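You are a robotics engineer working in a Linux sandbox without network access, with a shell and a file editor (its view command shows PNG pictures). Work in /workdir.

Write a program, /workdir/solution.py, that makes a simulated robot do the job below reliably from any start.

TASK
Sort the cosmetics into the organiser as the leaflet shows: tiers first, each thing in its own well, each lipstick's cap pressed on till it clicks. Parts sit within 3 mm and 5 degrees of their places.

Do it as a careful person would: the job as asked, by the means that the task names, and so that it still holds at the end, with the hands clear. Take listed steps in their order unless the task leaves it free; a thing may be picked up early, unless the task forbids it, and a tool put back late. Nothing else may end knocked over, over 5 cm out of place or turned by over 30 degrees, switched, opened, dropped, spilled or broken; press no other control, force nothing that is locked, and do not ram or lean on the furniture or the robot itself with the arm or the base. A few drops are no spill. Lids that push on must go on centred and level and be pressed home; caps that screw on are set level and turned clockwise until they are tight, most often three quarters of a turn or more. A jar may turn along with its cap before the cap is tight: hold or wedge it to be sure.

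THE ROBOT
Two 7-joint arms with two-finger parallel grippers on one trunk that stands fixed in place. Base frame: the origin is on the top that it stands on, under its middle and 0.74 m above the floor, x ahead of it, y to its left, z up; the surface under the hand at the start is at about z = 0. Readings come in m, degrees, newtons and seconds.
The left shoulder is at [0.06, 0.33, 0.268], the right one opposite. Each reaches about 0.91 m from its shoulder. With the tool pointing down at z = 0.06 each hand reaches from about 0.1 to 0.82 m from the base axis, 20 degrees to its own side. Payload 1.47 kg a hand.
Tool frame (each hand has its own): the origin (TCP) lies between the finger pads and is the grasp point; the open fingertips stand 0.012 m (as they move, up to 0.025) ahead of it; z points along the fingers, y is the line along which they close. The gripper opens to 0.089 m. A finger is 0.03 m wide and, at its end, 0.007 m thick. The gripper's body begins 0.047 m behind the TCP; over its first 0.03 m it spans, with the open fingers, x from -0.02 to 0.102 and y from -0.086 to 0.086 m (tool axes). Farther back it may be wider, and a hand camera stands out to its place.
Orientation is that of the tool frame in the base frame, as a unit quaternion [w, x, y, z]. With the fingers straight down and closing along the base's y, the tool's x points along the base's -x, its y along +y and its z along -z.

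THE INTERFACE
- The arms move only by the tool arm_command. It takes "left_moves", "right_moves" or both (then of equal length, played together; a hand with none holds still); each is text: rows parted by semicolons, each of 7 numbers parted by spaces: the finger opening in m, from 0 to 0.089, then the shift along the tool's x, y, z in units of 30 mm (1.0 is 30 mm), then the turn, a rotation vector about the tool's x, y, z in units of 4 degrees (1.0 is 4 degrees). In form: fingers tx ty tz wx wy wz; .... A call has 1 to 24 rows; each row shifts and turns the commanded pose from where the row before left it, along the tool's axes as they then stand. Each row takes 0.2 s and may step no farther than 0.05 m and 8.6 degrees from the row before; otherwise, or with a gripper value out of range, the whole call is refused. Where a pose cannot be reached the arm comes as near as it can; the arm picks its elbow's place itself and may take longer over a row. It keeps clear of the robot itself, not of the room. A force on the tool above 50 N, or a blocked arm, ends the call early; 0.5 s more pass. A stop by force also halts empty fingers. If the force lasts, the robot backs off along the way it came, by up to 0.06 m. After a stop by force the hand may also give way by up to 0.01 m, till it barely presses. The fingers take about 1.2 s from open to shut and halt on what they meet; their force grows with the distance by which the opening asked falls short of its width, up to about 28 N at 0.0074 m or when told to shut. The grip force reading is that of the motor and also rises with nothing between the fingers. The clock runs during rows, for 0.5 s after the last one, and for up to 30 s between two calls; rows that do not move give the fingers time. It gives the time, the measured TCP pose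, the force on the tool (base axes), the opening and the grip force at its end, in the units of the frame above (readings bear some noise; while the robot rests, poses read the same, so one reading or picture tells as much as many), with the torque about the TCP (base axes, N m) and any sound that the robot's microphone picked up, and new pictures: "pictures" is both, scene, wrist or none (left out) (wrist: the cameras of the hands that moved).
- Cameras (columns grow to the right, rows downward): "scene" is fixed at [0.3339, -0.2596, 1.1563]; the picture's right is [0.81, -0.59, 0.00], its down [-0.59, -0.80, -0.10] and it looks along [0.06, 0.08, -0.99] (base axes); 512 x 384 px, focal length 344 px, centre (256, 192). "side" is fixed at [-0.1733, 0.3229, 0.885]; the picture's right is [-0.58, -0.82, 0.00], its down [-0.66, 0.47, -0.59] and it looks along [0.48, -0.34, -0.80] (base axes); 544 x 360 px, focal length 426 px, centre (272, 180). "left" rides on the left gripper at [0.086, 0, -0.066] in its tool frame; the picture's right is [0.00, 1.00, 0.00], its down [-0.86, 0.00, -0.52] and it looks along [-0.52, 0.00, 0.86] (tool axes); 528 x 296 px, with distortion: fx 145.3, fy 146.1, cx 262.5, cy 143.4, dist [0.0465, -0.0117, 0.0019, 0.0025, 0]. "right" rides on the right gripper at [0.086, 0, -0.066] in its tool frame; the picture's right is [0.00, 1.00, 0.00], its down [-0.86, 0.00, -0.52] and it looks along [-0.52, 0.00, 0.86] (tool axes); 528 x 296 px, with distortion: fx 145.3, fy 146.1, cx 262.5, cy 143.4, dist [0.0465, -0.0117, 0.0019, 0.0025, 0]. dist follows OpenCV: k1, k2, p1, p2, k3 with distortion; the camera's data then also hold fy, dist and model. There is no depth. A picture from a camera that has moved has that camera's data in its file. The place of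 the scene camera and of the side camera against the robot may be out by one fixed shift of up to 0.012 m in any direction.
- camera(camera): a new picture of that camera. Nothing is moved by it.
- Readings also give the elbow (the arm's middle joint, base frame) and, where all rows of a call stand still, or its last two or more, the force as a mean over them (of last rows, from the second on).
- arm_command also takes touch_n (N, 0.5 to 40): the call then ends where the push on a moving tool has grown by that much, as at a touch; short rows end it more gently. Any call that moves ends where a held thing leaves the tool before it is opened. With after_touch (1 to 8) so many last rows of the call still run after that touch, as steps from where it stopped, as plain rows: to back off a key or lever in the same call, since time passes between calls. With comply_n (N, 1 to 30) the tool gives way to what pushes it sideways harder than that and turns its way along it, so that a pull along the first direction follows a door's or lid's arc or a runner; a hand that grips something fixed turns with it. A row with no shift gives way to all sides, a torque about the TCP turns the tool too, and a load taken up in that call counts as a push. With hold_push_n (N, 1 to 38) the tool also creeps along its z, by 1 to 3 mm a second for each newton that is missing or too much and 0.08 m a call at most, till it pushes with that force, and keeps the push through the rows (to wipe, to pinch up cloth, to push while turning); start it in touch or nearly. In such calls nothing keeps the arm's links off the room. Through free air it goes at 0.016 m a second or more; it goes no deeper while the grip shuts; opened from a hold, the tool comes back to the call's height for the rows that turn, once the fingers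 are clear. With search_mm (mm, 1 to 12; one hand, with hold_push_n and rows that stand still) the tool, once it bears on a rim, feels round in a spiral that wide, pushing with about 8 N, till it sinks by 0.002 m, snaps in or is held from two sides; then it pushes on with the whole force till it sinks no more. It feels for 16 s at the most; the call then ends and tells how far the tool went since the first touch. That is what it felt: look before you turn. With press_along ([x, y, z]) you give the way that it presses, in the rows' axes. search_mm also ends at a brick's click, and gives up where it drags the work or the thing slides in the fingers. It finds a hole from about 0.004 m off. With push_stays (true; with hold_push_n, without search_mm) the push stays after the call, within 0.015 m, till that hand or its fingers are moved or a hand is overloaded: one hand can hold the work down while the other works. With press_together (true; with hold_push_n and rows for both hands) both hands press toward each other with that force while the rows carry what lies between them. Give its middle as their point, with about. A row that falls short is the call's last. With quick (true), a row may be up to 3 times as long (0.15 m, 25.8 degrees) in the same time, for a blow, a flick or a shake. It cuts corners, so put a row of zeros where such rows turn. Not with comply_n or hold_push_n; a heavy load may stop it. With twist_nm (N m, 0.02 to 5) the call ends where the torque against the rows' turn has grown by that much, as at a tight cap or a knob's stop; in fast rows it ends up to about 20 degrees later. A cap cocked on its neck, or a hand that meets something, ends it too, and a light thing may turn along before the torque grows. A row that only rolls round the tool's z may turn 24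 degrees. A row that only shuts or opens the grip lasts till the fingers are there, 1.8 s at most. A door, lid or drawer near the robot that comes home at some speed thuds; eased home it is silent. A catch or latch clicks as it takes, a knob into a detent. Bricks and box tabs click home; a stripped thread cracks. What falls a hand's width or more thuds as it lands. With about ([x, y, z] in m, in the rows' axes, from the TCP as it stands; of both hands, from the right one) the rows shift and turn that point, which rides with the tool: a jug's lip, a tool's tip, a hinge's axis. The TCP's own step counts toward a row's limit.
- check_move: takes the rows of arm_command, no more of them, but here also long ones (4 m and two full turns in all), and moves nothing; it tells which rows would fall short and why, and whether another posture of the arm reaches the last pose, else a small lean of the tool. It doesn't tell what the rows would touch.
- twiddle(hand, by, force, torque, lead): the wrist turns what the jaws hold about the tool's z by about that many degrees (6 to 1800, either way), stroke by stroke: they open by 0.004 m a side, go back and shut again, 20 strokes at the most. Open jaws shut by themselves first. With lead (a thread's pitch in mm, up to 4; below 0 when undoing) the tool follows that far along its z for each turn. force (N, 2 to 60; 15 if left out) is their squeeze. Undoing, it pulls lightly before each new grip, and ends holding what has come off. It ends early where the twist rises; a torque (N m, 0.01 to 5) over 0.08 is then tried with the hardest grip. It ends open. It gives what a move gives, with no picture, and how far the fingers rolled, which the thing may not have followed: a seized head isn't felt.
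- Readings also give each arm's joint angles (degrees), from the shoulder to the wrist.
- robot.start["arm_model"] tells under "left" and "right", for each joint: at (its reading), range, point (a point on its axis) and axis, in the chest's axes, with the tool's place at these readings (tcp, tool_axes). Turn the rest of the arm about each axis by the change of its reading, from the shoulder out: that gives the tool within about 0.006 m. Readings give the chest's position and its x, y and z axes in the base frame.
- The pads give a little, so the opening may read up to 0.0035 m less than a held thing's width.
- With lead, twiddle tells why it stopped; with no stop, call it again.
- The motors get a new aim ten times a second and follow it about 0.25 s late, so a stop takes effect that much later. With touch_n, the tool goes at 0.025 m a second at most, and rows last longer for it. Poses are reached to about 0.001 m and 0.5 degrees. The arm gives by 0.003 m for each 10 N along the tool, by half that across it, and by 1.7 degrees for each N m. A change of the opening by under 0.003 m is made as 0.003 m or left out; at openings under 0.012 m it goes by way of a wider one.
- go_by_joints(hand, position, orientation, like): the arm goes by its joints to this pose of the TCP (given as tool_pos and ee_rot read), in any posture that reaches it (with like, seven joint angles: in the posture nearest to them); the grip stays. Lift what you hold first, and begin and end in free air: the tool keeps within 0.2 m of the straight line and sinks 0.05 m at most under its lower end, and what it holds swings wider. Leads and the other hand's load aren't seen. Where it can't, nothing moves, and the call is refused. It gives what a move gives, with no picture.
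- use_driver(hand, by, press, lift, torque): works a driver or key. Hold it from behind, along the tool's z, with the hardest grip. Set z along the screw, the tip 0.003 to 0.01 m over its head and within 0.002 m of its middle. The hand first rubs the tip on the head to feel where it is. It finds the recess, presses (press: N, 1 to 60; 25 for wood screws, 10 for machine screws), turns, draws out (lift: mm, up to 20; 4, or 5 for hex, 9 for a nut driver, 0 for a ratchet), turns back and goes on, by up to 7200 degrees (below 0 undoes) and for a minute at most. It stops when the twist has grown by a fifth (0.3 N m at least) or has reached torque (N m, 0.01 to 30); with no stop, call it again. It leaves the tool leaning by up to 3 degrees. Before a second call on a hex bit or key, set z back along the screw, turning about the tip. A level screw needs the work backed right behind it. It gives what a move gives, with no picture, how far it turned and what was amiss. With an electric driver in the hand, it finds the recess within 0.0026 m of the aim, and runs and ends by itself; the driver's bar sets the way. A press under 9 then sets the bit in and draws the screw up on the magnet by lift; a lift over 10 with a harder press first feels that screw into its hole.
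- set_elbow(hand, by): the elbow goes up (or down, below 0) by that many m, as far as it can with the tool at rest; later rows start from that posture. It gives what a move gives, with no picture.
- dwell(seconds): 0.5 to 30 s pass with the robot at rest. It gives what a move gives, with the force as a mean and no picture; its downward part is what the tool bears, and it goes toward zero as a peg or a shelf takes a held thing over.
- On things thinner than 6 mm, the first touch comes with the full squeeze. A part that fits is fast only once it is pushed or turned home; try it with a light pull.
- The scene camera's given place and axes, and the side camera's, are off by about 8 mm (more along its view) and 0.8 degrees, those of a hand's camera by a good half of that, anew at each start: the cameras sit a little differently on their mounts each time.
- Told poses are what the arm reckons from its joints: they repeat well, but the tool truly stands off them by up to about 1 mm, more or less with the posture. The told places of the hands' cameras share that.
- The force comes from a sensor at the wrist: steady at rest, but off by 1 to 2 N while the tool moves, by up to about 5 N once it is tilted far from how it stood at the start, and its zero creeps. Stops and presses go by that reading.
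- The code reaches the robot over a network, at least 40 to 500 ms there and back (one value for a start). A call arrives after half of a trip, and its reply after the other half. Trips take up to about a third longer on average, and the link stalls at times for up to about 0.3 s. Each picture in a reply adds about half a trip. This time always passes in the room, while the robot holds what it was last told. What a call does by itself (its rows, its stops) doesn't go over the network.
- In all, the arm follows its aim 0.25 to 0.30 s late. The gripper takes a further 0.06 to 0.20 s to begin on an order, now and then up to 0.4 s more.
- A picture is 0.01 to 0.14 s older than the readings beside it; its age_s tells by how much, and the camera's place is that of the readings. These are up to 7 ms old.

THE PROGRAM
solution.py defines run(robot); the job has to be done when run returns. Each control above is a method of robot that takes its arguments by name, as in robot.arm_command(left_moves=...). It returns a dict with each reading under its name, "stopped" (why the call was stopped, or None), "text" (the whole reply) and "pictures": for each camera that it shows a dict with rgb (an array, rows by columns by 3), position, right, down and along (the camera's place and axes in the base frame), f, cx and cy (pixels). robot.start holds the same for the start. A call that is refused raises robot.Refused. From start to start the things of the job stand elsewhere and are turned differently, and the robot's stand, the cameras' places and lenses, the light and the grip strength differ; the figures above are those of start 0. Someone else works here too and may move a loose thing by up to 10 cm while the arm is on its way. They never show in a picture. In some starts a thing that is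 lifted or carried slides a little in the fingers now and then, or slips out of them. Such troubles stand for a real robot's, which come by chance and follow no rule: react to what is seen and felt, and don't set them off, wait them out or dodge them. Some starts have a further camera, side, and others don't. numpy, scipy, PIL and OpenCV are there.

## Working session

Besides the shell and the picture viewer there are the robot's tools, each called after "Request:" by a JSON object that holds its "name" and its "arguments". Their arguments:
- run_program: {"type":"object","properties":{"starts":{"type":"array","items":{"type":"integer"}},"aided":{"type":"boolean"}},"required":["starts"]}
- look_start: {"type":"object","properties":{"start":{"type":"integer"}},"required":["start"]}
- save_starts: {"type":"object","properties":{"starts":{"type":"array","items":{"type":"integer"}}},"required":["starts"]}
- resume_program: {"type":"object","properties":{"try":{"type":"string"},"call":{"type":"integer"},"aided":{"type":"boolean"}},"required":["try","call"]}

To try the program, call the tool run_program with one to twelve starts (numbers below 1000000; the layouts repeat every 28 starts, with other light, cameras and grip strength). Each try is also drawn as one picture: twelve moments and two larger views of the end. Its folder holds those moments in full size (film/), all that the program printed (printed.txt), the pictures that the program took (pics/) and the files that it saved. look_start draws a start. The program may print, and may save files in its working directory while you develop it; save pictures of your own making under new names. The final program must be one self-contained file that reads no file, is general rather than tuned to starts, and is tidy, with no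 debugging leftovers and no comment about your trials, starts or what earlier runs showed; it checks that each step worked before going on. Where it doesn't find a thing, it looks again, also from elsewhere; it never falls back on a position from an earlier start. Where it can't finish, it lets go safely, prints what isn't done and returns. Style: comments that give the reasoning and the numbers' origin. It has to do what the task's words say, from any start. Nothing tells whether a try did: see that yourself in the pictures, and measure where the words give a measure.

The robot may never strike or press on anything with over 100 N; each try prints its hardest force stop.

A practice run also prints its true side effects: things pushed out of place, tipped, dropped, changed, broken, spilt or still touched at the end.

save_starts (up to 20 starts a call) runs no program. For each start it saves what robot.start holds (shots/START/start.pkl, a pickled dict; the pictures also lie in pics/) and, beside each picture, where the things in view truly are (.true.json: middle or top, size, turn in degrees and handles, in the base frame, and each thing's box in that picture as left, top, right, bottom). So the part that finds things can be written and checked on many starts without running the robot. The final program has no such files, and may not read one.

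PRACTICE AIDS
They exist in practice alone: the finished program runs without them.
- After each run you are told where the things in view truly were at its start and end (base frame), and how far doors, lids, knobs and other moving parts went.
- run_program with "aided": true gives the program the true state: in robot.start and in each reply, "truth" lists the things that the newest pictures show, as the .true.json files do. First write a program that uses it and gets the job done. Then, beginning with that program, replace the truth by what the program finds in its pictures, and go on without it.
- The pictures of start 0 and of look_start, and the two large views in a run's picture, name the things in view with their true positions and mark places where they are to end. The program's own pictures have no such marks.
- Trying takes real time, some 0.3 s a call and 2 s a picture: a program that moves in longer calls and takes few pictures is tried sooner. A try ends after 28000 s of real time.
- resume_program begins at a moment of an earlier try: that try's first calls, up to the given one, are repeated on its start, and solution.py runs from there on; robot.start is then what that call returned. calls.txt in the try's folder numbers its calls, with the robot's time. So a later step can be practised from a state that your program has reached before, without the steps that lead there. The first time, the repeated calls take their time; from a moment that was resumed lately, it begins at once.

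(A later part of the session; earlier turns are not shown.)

```bash
cd /workdir && cat src/b2_shapes.py src/b3_things.py
```

```text
# ---------------------------------------------------------------------------------------------
# Shapes
# ---------------------------------------------------------------------------------------------

class Shape:
    """A solid swept round an outline, which is a point for round things or else a rectangle.

    The profile goes up the outside and over the top. Its rows are (offset from the outline,
    height, colour from there to the next row). With a crimp, the outline is drawn out along x
    toward the top, as on a tube. Marks are further edges, each a pair of points and tangents.
    A border is a band so wide round the top's outline that must not have the top's colour.
    """

    CELL, APRON = 0.5, 40.0     # the grid of the distance table, and how far it reaches out

    def __init__(self, profile, half=(0, 0), corner=0, crimp=0, marks=(), border=0):
        self.half, self.corner, self.crimp = np.array(half, float), corner, crimp
        self.rows = np.array([row[:2] for row in profile], float)
        self.paints = [row[2] for row in profile[:-1]]
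        self.height = self.rows[:, 1].max()
        self.radius = self.rows[:, 0].max()
        self.round = not self.half.any()
        self.reach = np.hypot(np.linalg.norm(self.half) + self.radius + crimp, self.height / 2)
        self.spacing = 3.0 if self.round else 8.0
        self._make_skin(border)
        self._make_edges(marks)
        self._make_table()

    def _half_at(self, z):
        drawn = np.interp(z, [self.rows[-3, 1], self.height], [0, self.crimp]) if self.crimp else 0
        return self.half[0] + drawn, self.half[1]

    def ring(self, offset, z, count=None, spacing=None):
        """Evenly spaced points round the solid, and their level normals."""
        corner = max(self.corner + offset, 0.01)
        angles = np.radians(np.add.outer([0, 90, 180, 270], np.linspace(0, 90, 19))).ravel()
        normals = np.c_[np.cos(angles), np.sin(angles)]
        signs = np.repeat([[1, 1], [-1, 1], [-1, -1], [1, -1]], 19, axis=0)
        loop = np.c_[signs * (np.add(self._half_at(z), offset) - corner) + corner * normals, normals]
        loop = np.r_[loop, loop[:1]]
        along = np.r_[0, np.cumsum(np.linalg.norm(np.diff(loop[:, :2], axis=0), axis=1))]
        count = count or max(3, round(along[-1] / spacing))
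        stops = (np.arange(count) + 0.5) / count * along[-1]
        x, y, nx, ny = (np.interp(stops, along, column) for column in loop.T)
        return np.c_[x, y, np.full(count, z)], unit(np.c_[nx, ny, np.zeros(count)])

    def _make_skin(self, border):
        """Points spread over the surface, each with its normal, its area and its paint."""
        spacing = 4.5 if self.round else self.half.min() / 3.5
        skin, bands = [], list(zip(self.rows, self.rows[1:], self.paints))
        if border:
            bands.append((np.array([border, self.height]), np.array([1, self.height]),
                          "not " + self.paints[-1]))
        for start, end, paint in bands:
            length, (out, up) = np.linalg.norm(end - start), unit(end - start)
            count = max(1, round(length / spacing))
            for offset, z in start + np.outer((np.arange(count) + 0.5) / count, end - start):
                points, level = self.ring(offset, z, spacing=spacing)
                area = np.linalg.norm(points[1] - points[0]) * length / count
                skin.append(np.c_[points, level * up + [0, 0, -out],
                                  np.tile([area, PAINT_INDEX[paint]], (len(points), 1))])
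        skin = np.vstack(skin)
        self.skin, self.normals = skin[:, :3], skin[:, 3:6]
        self.areas, self.skin_paints = skin[:, 6], skin[:, 7].astype(int)

    def _make_edges(self, marks):
        """Rings where the paint changes or the profile bends, and the marks."""
        edges, ways = list(marks), unit(np.diff(self.rows, axis=0))
        for k in range(len(self.rows) - 1):
            if self.rows[k, 0] + self.half.min() > 0 and (
                    k == 0 or self.paints[k] != self.paints[k - 1] or ways[k] @ ways[k - 1] < 0.8):
                points, level = self.ring(*self.rows[k], spacing=self.spacing)
                edges.append((points, np.cross([0, 0, 1], level)))
        self.edge_points, self.edge_tangents = (np.vstack(part) for part in zip(*edges))
        rings = np.array([self.ring(*row, count=48)[0] for row in self.rows])
        self.hull = rings[:, ::2].reshape(-1, 3)
        tall = (np.diff(self.rows[:, 1]) > 2.5) & self.round
        self.walls = rings[:-1][tall], rings[1:][tall]

    def _make_table(self):
        """The signed distance from the surface, over offset and height."""
        self.origin = np.array([-self.half.min(), -self.APRON])
        size = ((np.array([self.radius, self.height]) + self.APRON - self.origin) / self.CELL)
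        inside = np.zeros(size[::-1].astype(int), np.uint8)
        outline = np.r_[[[self.origin[0], self.rows[0, 1]]], self.rows]
        cv2.fillPoly(inside, [np.round((outline - self.origin) / self.CELL).astype(np.int32)], 1)
        self.table = self.CELL * (cv2.distanceTransform(1 - inside, cv2.DIST_L2, 5)
                                  - cv2.distanceTransform(inside, cv2.DIST_L2, 5) + inside)

    def offset(self, points):
        half_x, half_y = self._half_at(points[..., 2])
        x, y = abs(points[..., 0]) - half_x + self.corner, abs(points[..., 1]) - half_y + self.corner
        return (np.hypot(np.maximum(x, 0), np.maximum(y, 0))
                + np.minimum(np.maximum(x, y), 0) - self.corner)

    def distance(self, points):
        cells = (np.stack([self.offset(points), points[..., 2]], -1) - self.origin) / self.CELL
        kept = np.clip(np.round(cells), 0, np.subtract(self.table.shape[::-1], 1)).astype(int)
        beyond = np.maximum(abs(cells - kept).max(-1) - 0.5, 0)
        return self.table[kept[..., 1], kept[..., 0]] + self.CELL * beyond

    def edges(self, eye):
        """Edge points and tangents as seen from the eye: the fixed ones and the walls' outline."""
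        lower, upper = self.walls
        across = np.roll(lower + upper, -1, axis=1) - np.roll(lower + upper, 1, axis=1)
        facing = (np.cross(across, upper - lower) * (eye - lower)).sum(-1)
        following = np.roll(facing, -1, axis=1)
        points, tangents = [self.edge_points], [self.edge_tangents]
        for wall, k in zip(*np.nonzero(facing * following < 0)):
            part = facing[wall, k] / (facing[wall, k] - following[wall, k])
            line = line_mark(*((1 - part) * ring[wall, k] + part * ring[wall, (k + 1) % 48]
                               for ring in (lower, upper)), spacing=self.spacing)
            points.append(line[0])
            tangents.append(line[1])
        return np.vstack(points), np.vstack(tangents)


def line_mark(start, end, spacing):
    way = np.subtract(end, start)
    count = max(1, round(np.linalg.norm(way) / spacing))
    return start + np.outer((np.arange(count) + 0.5) / count, way), np.tile(unit(way), (count, 1))


def circle_mark(x, z, radius):
    angles = np.linspace(0, 2 * np.pi, 20, endpoint=False)
    out = np.c_[np.cos(angles), np.sin(angles), 0 * angles]
    return [x, 0, z] + radius * out, np.cross([0, 0, 1], out)


class Body:
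    """A thing of the job: its shape, and its pose once it has been found."""

    def __init__(self, name, shape, holder=None, seat=None):
        self.name, self.shape = name, shape
        self.holder, self.seat = holder, seat    # the body that it belongs in, and its pose in that
        self.pose = None
        self.doubt = 4.0                         # how far the pose may be out
        self.last_place = None                   # where it was when it went missing
        self.done = False

    def centre(self, pose=None):
        return transform(self.pose if pose is None else pose, np.array([0, 0, self.shape.height / 2]))

    def top(self):
        return transform(self.pose, self.shape.hull)[:, 2].max()

    def distance(self, points):
        return self.shape.distance(transform(inverse(self.pose), points))

    def upright(self):
        return self.pose[2, 2] > 0.9

    def home(self):
        return self.holder.pose @ self.seat


# ---------------------------------------------------------------------------------------------
# The things of the job. Sizes were measured in close pictures from the hand cameras, and the
# wells' depths by touch. Which thing goes where is read off the leaflet.
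# ---------------------------------------------------------------------------------------------

def bottle(*rows, crimp=0):
    """A round thing from (radius, height, colour) rows, closed at the foot and on top."""
    return Shape([(0, 0, rows[0][2]), *rows, (0, rows[-1][1])], crimp=crimp)


def lipstick(paint):
    bullet = paint + " bullet"
    return bottle((10.5, 0, paint), (10.5, 34, paint), (7.8, 34, "any"), (7.8, 52, "any"),
                  (5.9, 52, bullet), (5.8, 62, bullet), (1.8, 70, bullet))


def cap(paint):
    """Its foot is its mouth."""
    return Shape([(0, 0, "any"), (10.5, 0, paint), (10.5, 40.5, paint), (9, 42, paint), (0, 42)])


COSMETICS = {
    "tube": bottle((13, 0, "red"), (13, 22, "yellow"), (0.8, 98, "yellow"), crimp=16),
    "aloe": bottle((17.5, 0, "aloe"), (17.5, 83, "green"), (13.5, 87, "green"), (13.5, 112, "green")),
    "mascara": bottle((9.5, 0, "navy"), (9.5, 61, "any"), (9.5, 96, "silver")),
    "blusher": bottle((11.7, 0, "rose"), (11.7, 50, "any"), (11.4, 64, "rust"), (10.2, 65, "rust"),
                      (15.6, 88.5, "rust"), (12.7, 97.3, "rust"), (7.6, 102, "rust")),
    "kabuki": bottle((15, 0, "black"), (15, 34, "any"), (15, 48, "peach"), (13.6, 48.8, "peach"),
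                     (19.5, 71.5, "peach"), (15.8, 79, "peach"), (10, 83, "peach")),
    "cologne": bottle((12.5, 0, "teal"), (12.5, 45.6, "teal"), (8.7, 50.4, "any"), (8.7, 72, "silver")),
    "primer": bottle((14, 0, "orange"), (14, 56, "orange"), (10.5, 60.3, "blue"), (10.5, 84, "blue")),
    "foundation": bottle((16, 0, "beige"), (16, 52, "beige"), (11.6, 57, "black"), (11.6, 86, "black")),
    "milk": bottle((18, 0, "white"), (18, 58.3, "white"), (13, 63.6, "white"), (13, 84, "white")),
    "red lipstick": lipstick("red"),
    "pink lipstick": lipstick("pink"),
    "purple lipstick": lipstick("purple"),
    "glitter": bottle((15.5, 0, "rose"), (15.5, 22.4, "gold"), (15.5, 37, "gold")),
    "wax": bottle((18.5, 0, "grey"), (18.5, 25.5, "black"), (18.5, 40, "black")),
}

# How far over its foot the fingertips take each thing, best first: high enough to stay out of
# the well, and where the pads meet a straight part. Brushes are taken by their handles.
TIP_HEIGHTS = {
    "tube": (50, 58), "aloe": (91, 60), "mascara": (68, 45), "blusher": (35, 60), "kabuki": (22, 50),
    "cologne": (53, 28), "primer": (63, 36), "foundation": (62, 32), "milk": (42, 66),
    "lipstick": (20,), "glitter": (20,), "wax": (22,), "cap": (20,),
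}

# Each tier: its height, its wells' depth, its slot's y in the base, and its wells from left to
# right. In a tier's frame, and the base's, x runs to the right and the labels face -y.
TIERS = {
    "low tier": (25, 16, -50.6, ["red lipstick", "pink lipstick", "purple lipstick", "glitter", "wax"]),
    "middle tier": (40, 20, 0.0, ["cologne", "primer", "foundation", "milk"]),
    "high tier": (55, 21, 50.6, ["tube", "aloe", "mascara", "blusher", "kabuki"]),
}
WELL_PLAY = 0.7        # a well's radius over that of its thing's foot
BASE_FLOOR = 10.0
CAP_SEAT = 34.0        # a cap's mouth over its lipstick's foot, once it has clicked
SLEEVE_TOP = 52.0      # where a cap that is a little out catches on its way down


def wells(names):
    return zip(np.linspace(-97.5, 97.5, len(names)), names)


def tier(height, names):
    return Shape([(0, 0, "ochre"), (0, height, "ochre"), (-23, height)], half=(125, 23),
                 marks=[circle_mark(x, height, COSMETICS[name].rows[1, 0] + WELL_PLAY)
                        for x, name in wells(names)])


BASE = Shape([(0, 0, "stone"), (0, 22, "stone"), (-9, 22, "stone"), (-9, BASE_FLOOR, "stone"),
              (-83.2, BASE_FLOOR)], half=(134.8, 83.2), border=30,
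             marks=[line_mark((-115, y, 22), (115, y, 22), 10) for y in (-26.8, -23.8, 23.8, 26.8)])
BLUE_TRAY = Shape([(-5, 0, "sky"), (0, 26, "sky"), (-5, 26, "sky"), (-10, 3, "sky"), (-80, 3)],
                  half=(144, 80), corner=32, border=30)
DARK_TRAY = Shape([(-3, 0, "maroon"), (0, 14, "maroon"), (-4, 14, "maroon"), (-7, 4, "maroon"), (-74, 4)],
                  half=(138.5, 74), corner=23, border=30)
# The leaflet is the face of a slab that takes in its stand. It leans back by 30.
LEAFLET = Shape([(0, 0, "any"), (0, 100, "paper"), (-150, 100)], half=(210, 150))
LEAFLET_REST = shift(z=130) @ turn(x=60) @ shift(z=-100)
# The robot's own camera mast and the feet of its arms.
MAST, ARM_FOOT = bottle((45, 0, "any"), (45, 600, "any")), bottle((65, 0, "any"), (65, 330, "any"))
```

```bash
cd /workdir && cat src/b1_paints.py src/b4_hand.py src/c_vision.py
```

```text
# ---------------------------------------------------------------------------------------------
# Colours. They are medians over many pictures, each balanced on the table's wood. The fourth
# figure is the scatter against that of the wood: small, glossy things mirror what is round them.
# ---------------------------------------------------------------------------------------------

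PAINTS = {
    "wood": (150, 113, 86, 1), "ochre": (150, 112, 69, 1.2), "stone": (180, 168, 170, 1),
    "sky": (100, 135, 172, 1.5), "maroon": (62, 42, 50, 1.5), "paper": (188, 181, 190, 1),
    "red": (160, 45, 52, 2.2), "pink": (205, 130, 165, 1.8), "purple": (92, 52, 122, 2.2),
    "red bullet": (100, 35, 42, 2.2), "pink bullet": (135, 70, 94, 2),
    "purple bullet": (74, 38, 62, 2.2), "gold": (115, 102, 66, 2),
    "yellow": (145, 111, 48, 2), "aloe": (62, 90, 62, 2.2), "green": (46, 120, 48, 2.2),
    "navy": (33, 33, 76, 2.2), "silver": (103, 105, 115, 1.3), "rose": (99, 65, 87, 1.6),
    "rust": (130, 61, 53, 1.6), "black": (39, 39, 44, 1.5), "peach": (150, 112, 91, 1.2),
    "teal": (50, 98, 110, 2), "orange": (130, 65, 45, 2.2), "blue": (49, 85, 164, 2),
    "beige": (100, 74, 61, 1.3), "white": (150, 141, 152, 1), "grey": (80, 88, 102, 1.3),
}
GLOSSY = ("red", "pink", "purple", "rose", "teal", "orange", "grey", "black")
BACKGROUNDS = ("wood", "ochre", "stone", "sky", "maroon")
# Colours are compared by brightness, warmth and greenness, taken from logarithms so that shade
# changes the first alone. Their tables are so fine that the wood spans a few cells each way.
COLOUR_AXES = np.array([[1 / 3, 1 / 3, 1 / 3], [0.5, 0, -0.5], [-0.5, 1, -0.5]])
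COLOUR_START, COLOUR_STEP = np.array([2.6, -1, -0.9]), np.array([0.2, 0.03, 0.02])
COLOUR_CELLS = 17, 66, 90
BLACK_LEVEL = 8.0


def colour_codes(logs):
    cells = np.clip((logs @ COLOUR_AXES.T - COLOUR_START) / COLOUR_STEP + 0.5,
                    0, np.subtract(COLOUR_CELLS, 1)).astype(int)
    return np.ravel_multi_index(np.moveaxis(cells, -1, 0), COLOUR_CELLS)


def colour_odds(red, green, blue, scatter):
    """The log likelihood of every colour code for a paint, in light or shade, pale or deep."""
    middle = COLOUR_AXES @ np.log(np.add([red, green, blue], BLACK_LEVEL))
    away = np.indices(COLOUR_CELLS).reshape(3, -1).T * COLOUR_STEP + COLOUR_START - middle
    paler = 0.11 * scatter * middle * [0, 1, 1]
    spread = np.diag([0.36, 0.042 * scatter, 0.021 * scatter]) ** 2 + np.outer(paler, paler)
    squares = (away @ np.linalg.inv(spread) * away).sum(1)
    return -5.5 * np.log1p(squares / 8) - 0.5 * np.log(np.linalg.det(spread))


def colour_evidence():
    """From -1 to 1: how much more a colour looks like a paint than like anything behind it."""
    odds = {name: colour_odds(*paint) for name, paint in PAINTS.items()}
    for name in GLOSSY:       # seen steeply from above, their sides half mirror the blue tray
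        for part in (0.25, 0.5):
            blend = (1 - part) * np.array(PAINTS[name][:3]) + part * np.array(PAINTS["sky"][:3])
            odds[name] = np.maximum(odds[name], colour_odds(*blend * (1 - 0.9 * part), 1.8))
    table = {"any": 0 * odds["wood"]}
    for name in PAINTS:
        rivals = [odds[other] for other in BACKGROUNDS
                  if other != name and not (other == "stone" and name in ("paper", "white"))]
        table[name] = np.tanh((odds[name] - np.maximum(np.max(rivals, 0), 0.5)) / 3)
    table.update({"not " + name: -table[name] for name in BACKGROUNDS + ("paper",)})
    return {name: k for k, name in enumerate(table)}, np.array(list(table.values()), np.float32)


PAINT_INDEX, EVIDENCE = colour_evidence()

# ---------------------------------------------------------------------------------------------
# The hand, as balls (x, y, z, radius) in the tool frame
# ---------------------------------------------------------------------------------------------

WIDEST = 89.0
CAMERA = make_pose((86.45, 0, -66)) @ turn(y=-31.14) @ turn(z=90)


def fingertip(opening):
    """How far the tips stand ahead of the TCP: each finger swings on links 55 long."""
    return np.sqrt(55 ** 2 - (opening / 2 - 9) ** 2) - 29.9


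def balls(start, end, radius, half_width):
    """A slab of balls between two (y, z) points, and its mirror image."""
    count = int(np.linalg.norm(np.subtract(end, start)) / (1.3 * radius)) + 2
    across = np.linspace(radius - half_width, half_width - radius, int(1.4 * half_width / radius) + 1)
    return [(x, side * y, z, radius) for y, z in np.linspace(start, end, count)
            for x in across for side in (-1, 1)]


def finger_balls(opening):
    y, z = opening / 2, fingertip(opening)
    pivot, root = np.array([35, -91]), np.array([y + 26, z - 61])
    out, ahead = unit(root - pivot)
    knee = pivot + 45 * np.array([out, ahead]) + 18 * np.array([ahead, -out])
    return np.array(balls((y + 3.5, z - 3.5), (y + 3.5, z - 38), 3.6, 15.5)      # the pad's plate
                    + balls((y + 5, z - 15), (y + 8, z - 35), 4, 15.5)           # its back
                    + balls((y + 9, z - 36), root, 8, 15)                        # the finger's root
                    + balls(root, knee, 8, 10) + balls(knee, pivot, 8, 10)       # outer link
                    + balls((y + 11, z - 46), (20, -76), 7, 19))                 # inner link


HOUSING = np.array(balls((0, -67), (30, -67), 20, 20) + balls((0, -105), (15, -105), 38, 38)
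                   + [(0, 0, z, 50) for z in (-150, -200, -250)]                 # the wrist
                   + [(x, 0, 0.6 * x - 130, 9) for x in (44, 54, 64, 74)]        # the camera's strut
                   + [(90, 0, -73, 21)])                                         # the camera
# ---------------------------------------------------------------------------------------------
# Seeing
# ---------------------------------------------------------------------------------------------

RAY_STOPS = np.r_[2.5, 4, np.arange(6, 40, 3), np.arange(42, 190, 6)]


class View:
    """One picture of a hand camera, undistorted, with the place that it was taken from."""

    def __init__(self, arm):
        picture = arm.reply["pictures"][arm.side]
        self.arm, self.width = arm, arm.width()
        self.lens = np.array([[picture["f"], 0, picture["cx"]],
                              [0, picture["fy"], picture["cy"]], [0, 0, 1]])
        self.size = picture["rgb"].shape[1::-1]
        maps = cv2.initUndistortRectifyMap(self.lens, np.array(picture["dist"]), None, self.lens,
                                           self.size, cv2.CV_32FC1)
        self.rgb = cv2.remap(picture["rgb"], *maps, cv2.INTER_CUBIC, borderMode=cv2.BORDER_REPLICATE)
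        self.framed = ((maps[0] > 2) & (maps[0] < self.size[0] - 3)
                       & (maps[1] > 2) & (maps[1] < self.size[1] - 3))
        # The camera's axes are told with more digits than the tool's.
        axes = Rotation.from_matrix(np.transpose(
            [picture[key] for key in ("right", "down", "along")])).as_matrix()
        self.tool = make_pose(arm.pose()[:3, 3], axes @ CAMERA[:3, :3].T)
        # In logarithms an edge is as strong in shadow as in light.
        self.smooth = cv2.GaussianBlur(self.rgb.astype(np.float32), (0, 0), 0.7)
        self.logs = np.log(self.smooth + 20)
        across, down = (cv2.Sobel(self.logs, -1, *order, scale=1 / 8) for order in ((1, 0), (0, 1)))
        self.grain = np.stack([(across ** 2 - down ** 2).sum(-1), 2 * (across * down).sum(-1)], -1)
        self.refresh()

    def aim(self):
        self.camera = self.tool @ self.arm.mount
        self.eye = self.camera[:3, 3]
        self.matrix = self.lens @ inverse(self.camera)[:3]

    def refresh(self):
        """Works out what depends on the camera's mount and tint."""
        self.aim()
        self.codes = colour_codes(np.log((self.smooth + BLACK_LEVEL) * self.arm.tint))
        hidden = np.pad(~self.framed[3:-3, 3:-3], 3, constant_values=True).astype(np.uint8)
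        hand = finger_balls(self.width)
        pixels, depths = self.project(transform(self.tool, hand[:, :3]))
        for pixel, depth, radius in zip(pixels, depths, hand[:, 3]):
            size = radius * self.lens[0, 0] / depth + self.arm.doubt
            cv2.circle(hidden, (round(pixel[0]), round(pixel[1])), round(size), 1, -1)
        housing = self.project(transform(self.tool, np.array([[37.0, 0, -52]])))[0][0, 1]
        hidden[int(housing - 2 * self.arm.doubt):] = 1
        self.clear = hidden == 0

    def project(self, points):
        seen = points @ self.matrix[:, :3].T + self.matrix[:, 3]
        depths = np.maximum(seen[..., 2], 10)
        return np.where(seen[..., 2:] > 10, seen[..., :2] / depths[..., None], -99), depths

    def cells(self, points):
        """The row and column that each point falls on; what is outside falls on the frame."""
        pixels = self.project(points)[0] + 0.5
        return (np.clip(pixels[..., 1], 0, self.size[1] - 1).astype(int),
                np.clip(pixels[..., 0], 0, self.size[0] - 1).astype(int))

    def light(self, points):
        """The median brightness at the points, as a logarithm."""
        return np.median(np.log((self.smooth[self.cells(points)] + BLACK_LEVEL)).mean(1))

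    def normals(self, points, tangents):
        way = unit(self.project(points + 0.1 * tangents)[0] - self.project(points)[0])
        return np.stack([way[..., 1], -way[..., 0]], -1)


def white_balance(views):
    """The gains that give the table its usual colour: it is the commonest one near that."""
    grid = np.stack(np.meshgrid(np.arange(100, 560, 12), np.arange(-700, 600, 12), [0]), -1)
    samples = []
    for view in views:
        cells = view.cells(grid)
        near = np.linalg.norm(grid - view.eye, axis=-1) < 500
        samples.append(np.log(view.smooth[cells][view.clear[cells] & near] + BLACK_LEVEL))
    away = np.vstack(samples) - np.log(np.add(PAINTS["wood"][:3], BLACK_LEVEL))
    hues, cast = away - away.mean(1, keepdims=True), np.zeros(3)
    for width in (0.15, 0.1, 0.07, 0.05, 0.05):
        weights = np.exp(-0.5 * ((hues - cast) ** 2).sum(1) / width ** 2)
        cast = np.average(hues, 0, weights)
    return np.exp(-np.average(away, 0, weights))


def bare_table(views, points):
    """From -1 to 1: how sure it is that wood shows at these points, in the two best views."""
    evidence = [np.full(points.shape[:-1], -1.0)] * 2
    for view in views:
        cells = view.cells(points)
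        near = np.linalg.norm(points - view.eye, axis=-1) < 650
        evidence.append(np.where(view.clear[cells] & near,
                                 EVIDENCE[PAINT_INDEX["wood"], view.codes[cells]], -1))
    return np.sort(evidence, axis=0)[-2:].mean(0)


def rough_mount(views):
    """The camera's place to 2 mm, from where the open fingers stand in its pictures.

    The black fingers are all that is dark in every picture. Points just inside their outline
    are compared with points just outside it, for each shift of the camera.
    """
    light = np.percentile([view.logs.mean(2) for view in views], 80, axis=0)
    light = np.minimum(light, np.median(light) - 0.3).astype(np.float32)
    view = views[0]
    y, z = view.width / 2 + 0.6, fingertip(view.width)
    corners = [(-14, y, z - 36), (-14, y, z - 2), (14, y + 0.5, z - 1.2),
               (14, y + 6, z - 1.2), (15.5, y + 7.5, z - 20)]
    points, tangents = (np.vstack(part) for part in zip(*(
        line_mark(start, end, 2.0) for start, end in zip(corners, corners[1:]))))
    points, tangents = np.r_[points, points * [1, -1, 1]], np.r_[tangents, tangents * [-1, 1, -1]]
    points = transform(view.tool, points)
    across = view.normals(points, tangents @ view.tool[:3, :3].T)
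    grid = np.stack(np.meshgrid(*[np.arange(-6, 7)] * 3), -1).reshape(-1, 1, 3)
    best = np.zeros(3)
    for step in (3.0, 1.0, 0.25):
        shifts = best + step * grid
        pixels = view.project(points - shifts @ view.camera[:3, :3].T)[0]
        outside, inside = (cv2.remap(light, (pixels + side * (1 + step) * across).astype(np.float32),
                                     None, cv2.INTER_LINEAR) for side in (1, -1))
        best = shifts[(outside - inside).sum(1).argmax(), 0]
    return view.arm.mount @ shift(*best)


def transform_all(poses, points):
    return points @ poses[:, :3, :3].transpose(0, 2, 1) + poses[:, None, :3, 3]


class Sighting:
    """The parts of a body that a view would show if the body stood at about this pose."""

    def __init__(self, view, body, pose, others):
        self.view, self.body, self.pose, shape = view, body, pose, body.shape
        eye = transform(inverse(pose), view.eye)
        centre = body.centre(pose)
        way = unit(view.eye - centre)
        self.blockers = [other for other in others if other is not body and np.linalg.norm(
            np.cross(way, other.centre() - centre)) < shape.reach + other.shape.reach]
        facing = (shape.normals * unit(eye - shape.skin)).sum(1)
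        chosen = np.nonzero(facing > 0.15)[0]
        chosen = chosen[self._visible(shape.skin[chosen])]
        self.skin, self.paints = shape.skin[chosen], shape.skin_paints[chosen]
        depths = view.project(transform(pose, self.skin))[1]
        self.pixel_counts = (shape.areas * facing)[chosen] * (view.lens[0, 0] / depths) ** 2
        points, tangents = shape.edges(eye)
        chosen = self._visible(points)
        self.points, self.tangents = points[chosen], tangents[chosen]
        self.across = view.normals(transform(pose, self.points), self.tangents @ pose[:3, :3].T)
        self.scale = view.lens[0, 0] / np.maximum(
            np.linalg.norm(eye - self.points, axis=1), 100)        # pixels per mm

    def _visible(self, local):
        points = transform(self.pose, local)
        visible = self.view.clear[self.view.cells(points)] & (points[:, 2] > -20)
        rays = points[:, None] + RAY_STOPS[:, None] * unit(self.view.eye - points)[:, None]
        own = transform(inverse(self.pose), rays[visible])
        visible[visible] = self.body.shape.distance(own).min(1) > -0.7
        for other in self.blockers:
            visible[visible] = other.distance(rays[visible]).min(1) > 1.0
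        return visible

    def rate(self, poses):
        """For each pose: the sums of colour and of edge evidence, and their weights."""
        view = self.view
        cells = view.cells(transform_all(poses, self.skin))
        colour = (EVIDENCE[self.paints, view.codes[cells]] * view.clear[cells]) @ self.pixel_counts
        cells = view.cells(transform_all(poses, self.points))
        x, y = self.across.T
        power = np.maximum((view.grain[cells] * np.c_[x * x - y * y, 2 * x * y]).sum(-1), 0)
        edge = (power / (power + EDGE_POWER) * view.clear[cells]) @ self.scale ** 2
        return np.array([colour, edge]), np.array([self.pixel_counts.sum(), (self.scale ** 2).sum()])

    def measure(self, pose, reach):
        """Finds each edge point's edge within so many pixels, to a fraction of a pixel.

        Gives the points in the body's frame, the pixels found, their normals and their weights.
        """
        view, points = self.view, transform(pose, self.points)
        pixels = view.project(points)[0]
        across = view.normals(points, self.tangents @ pose[:3, :3].T)
        steps = np.arange(-reach - 1, reach + 1.01, 0.5)
        strip = (pixels[:, None, None] + steps[:, None, None] * across[:, None, None]
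                 + np.array([-0.8, 0, 0.8])[:, None] * (across @ [[0, 1], [-1, 0]])[:, None, None])
        strip = strip.reshape(len(points), -1, 2).astype(np.float32)
        values = cv2.remap(view.logs, strip, None, cv2.INTER_CUBIC)
        values = np.exp(0.7 * values).reshape(len(points), len(steps), 3, 3).mean(2)
        slope = np.linalg.norm(values[:, 2:] - values[:, :-2], axis=2)
        before, at, after, steps = slope[:, :-2], slope[:, 1:-1], slope[:, 2:], steps[2:-2]
        merit = ((at > before) & (at >= after)) * np.sqrt(at) * np.exp(-1.4 * (steps / reach) ** 2)
        best = np.arange(len(points)), merit.argmax(1)
        before, at, after = before[best], at[best], after[best]
        offsets = steps[best[1]] + 0.25 * (before - after) / np.minimum(before - 2 * at + after, -1e-6)
        contrast = at / (0.7 * np.linalg.norm(values[:, len(steps) // 2 + 2], axis=1) / np.sqrt(3))
        weights = np.clip(contrast / 0.12 - 0.15, 0, 1) * (merit[best] > 0)
        return self.points, pixels + offsets[:, None] * across, across, weights


EDGE_POWER = 0.05 ** 2


def sightings(views, body, pose, others, most=8):
    """Sightings from the nearest views that show some of the body."""
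    centre = body.centre(pose)
    found = []
    for view in sorted(views, key=lambda view: np.linalg.norm(view.eye - centre)):
        hull = transform(pose, body.shape.hull)
        if len(found) < most and view.clear[view.cells(hull)].mean() > 0.15:
            sighting = Sighting(view, body, pose, others)
            if len(sighting.points) >= 8:
                found.append(sighting)
    return found


def likeness(seen, poses):
    """How well the pictures agree with each pose: colour from -1 to 1 and edges from 0 to 1."""
    if not seen:
        return np.zeros((2, len(poses)))
    sums, weights = (sum(part) for part in zip(*(sighting.rate(poses) for sighting in seen)))
    return sums / (weights + [30, 3])[:, None]       # a glimpse of a few pixels counts for little


def twists(values):
    """Poses from rows of a shift and a rotation vector."""
    poses = np.tile(np.eye(4), (len(values), 1, 1))
    poses[:, :3, 3] = values[:, :3]
    poses[:, :3, :3] = Rotation.from_rotvec(np.radians(values[:, 3:])).as_matrix()
    return poses


def twist(values):
    return twists(values[None])[0]


def spread_out(cells, yaws):
    """A pose at every cell for every yaw."""
    return twists(np.c_[np.repeat(cells, len(yaws), axis=0), np.zeros((len(cells) * len(yaws), 2)),
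                        np.tile(yaws, len(cells))])


def spins(body, pose):
    """Whether turning the body about an upright changes its look."""
    return not body.shape.round or body.shape.crimp > 0 or abs(pose[2, 2]) < 0.9


def on_table(body, pose, span):
    """The freedom of a body that rests on something level: a frame, and how far the body may be
    out along and about that frame's axes."""
    yaw = min(np.degrees(span / (body.shape.crimp or body.shape.reach)), 40) * spins(body, pose)
    return shift(*body.centre(pose)), np.array([span, span, 0, 0, 0, yaw])


def settle(seen, pose, freedom):
    """The likest pose within a freedom, by grids that grow finer."""
    frame, spans = freedom
    grid = np.stack(np.meshgrid(*[np.arange(-3, 4) if span else [0] for span in spans]), -1)
    best, steps = np.zeros(6), spans / 3
    while True:
        values = best + grid.reshape(-1, 6) * steps
        poses = frame @ twists(values) @ (inverse(frame) @ pose)
        colour, edge = likeness(seen, poses)
        # Coarse steps may straddle an edge. Of two poses that look alike the nearer one wins.
        k = (colour + edge * min(1.5, 3 / steps[:3].max())
             - 0.02 * ((values / (spans + 1e-9)) ** 2).sum(1)).argmax()
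        if steps[:3].max() < 1:
            return poses[k]
        best, steps = values[k], steps / 2.2


def slopes_of(view, points, across):
    """How each edge point's pixel moves along its normal as the point moves."""
    pixels, depths = view.project(points)
    rows = view.matrix[:, :3]
    return (across @ rows[:2] - np.outer((across * pixels).sum(1), rows[2])) / depths[:, None], pixels


def twist_rows(slopes, points, frame):
    """The same for a shift (mm) and a turn (degrees) of the points in this frame."""
    moments = np.radians(np.cross(points - frame[:3, 3], slopes))
    return np.c_[slopes @ frame[:3, :3], moments @ frame[:3, :3]]


def adjust(seen, freedoms, calibrate=False):
    """Moves bodies till their edges fit best. freedoms maps each body to its freedom.

    The cameras move on their mounts as well: freely and for good in a calibration, otherwise a
    little and for this fit alone, so that far and slanting edges count for no more than is due.
    """
    arms = list(dict.fromkeys(sighting.view.arm for sighting in seen))
    order = {thing: 6 * k + np.arange(6) for k, thing in enumerate([*freedoms, *arms])}
    play = np.repeat([3, 1] if calibrate else [0.3, 0.15], 3)
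    sigmas = np.concatenate([sigma for _, sigma in freedoms.values()] + [play] * len(arms))
    starts, mounts = {body: body.pose for body in freedoms}, {arm: arm.mount for arm in arms}

    def aim(values):
        for arm in arms:
            arm.mount = mounts[arm] @ twist((values * sigmas)[order[arm]])
        for sighting in seen:
            sighting.view.aim()

    values = np.zeros(len(sigmas))
    for number, reach in enumerate((2.5, 2, 1.5)):
        edges = [sighting.measure(sighting.body.pose, reach) for sighting in seen]
        for tolerance in (4, 1.5, 0.6) if number == 0 else (0.5, 0.35):
            normal, pull = np.eye(len(sigmas)), -values
            for sighting, (local, found, across, weights) in zip(seen, edges):
                view, body = sighting.view, sighting.body
                points = transform(body.pose, local)
                slopes, pixels = slopes_of(view, points, across)
                misses = ((found - pixels) * across).sum(1)
                weights = weights / (1 + (misses / tolerance) ** 2)
                columns = np.r_[order[body], order[view.arm]]
                rows = np.c_[twist_rows(slopes, points, freedoms[body][0]),
                             -twist_rows(slopes, points, view.camera)] * sigmas[columns]
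                # Neighbouring points err together, so each counts as if 0.7 pixels out.
                normal[np.ix_(columns, columns)] += rows.T * weights @ rows / 0.7 ** 2
                pull[columns] += rows.T * weights @ misses / 0.7 ** 2
            values = values + np.linalg.solve(normal, pull)
            for body, (frame, _) in freedoms.items():
                body.pose = frame @ twist((values * sigmas)[order[body]]) @ inverse(frame) @ starts[body]
            aim(values)
    if not calibrate:
        aim(0 * values)


def candidates(views, body, rest, cells, yaws, count):
    """The few places among the cells (x, y, z of the floor) that look most like the body.

    rest is the body's pose over a cell. First the upright over each cell is tested for any of
    the body's colours, then the best cells are tested with its whole skin at every turn.
    """
    shape = body.shape
    top = transform(rest, shape.hull)[:, 2].max()
    palette = EVIDENCE[[PAINT_INDEX[paint] for paint in set(shape.paints) - {"any"}]].max(0)
    probes = cells[:, None] + np.outer([0.35, 0.6, 0.9], [0, 0, top])
    sums, weights = 0, 0.3
    for view in views:
        at = view.cells(probes)
        weight = view.clear[at] * (300 / np.linalg.norm(probes - view.eye, axis=-1)) ** 4
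        sums, weights = sums + (palette[view.codes[at]] * weight).sum(1), weights + weight.sum(1)
    cells = cells[np.argsort(-sums / weights)[:min(1500, 12000 // len(yaws))]]
    places = spread_out(cells, yaws)
    poses = places @ rest
    few = np.searchsorted(np.cumsum(shape.areas), (np.arange(90) + 0.5) / 90 * shape.areas.sum())
    points = transform_all(poses, shape.skin[few]).astype(np.float32)
    normals = (shape.normals[few] @ poses[:, :3, :3].transpose(0, 2, 1)).astype(np.float32)
    sums, weights = 0, 2.0
    for view in views:
        at, way = view.cells(points), view.eye.astype(np.float32) - points
        length = np.sqrt(np.einsum("ijk,ijk->ij", way, way))
        weight = view.clear[at] * np.maximum(np.einsum("ijk,ijk->ij", normals, way), 0) / length
        weight *= (300 / length) ** 3
        sums = sums + (EVIDENCE[shape.skin_paints[few], view.codes[at]] * weight).sum(1)
        weights = weights + weight.sum(1)
    merits, best = sums / weights, []
    apart = 1.5 * max(shape.half.min(), shape.radius)
    while len(best) < count and merits.max() > -0.5:
        k = merits.argmax()
        best.append(poses[k])
        merits[np.linalg.norm(places[:, :3, 3] - places[k, :3, 3], axis=1) < apart] = -1
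    return best
```

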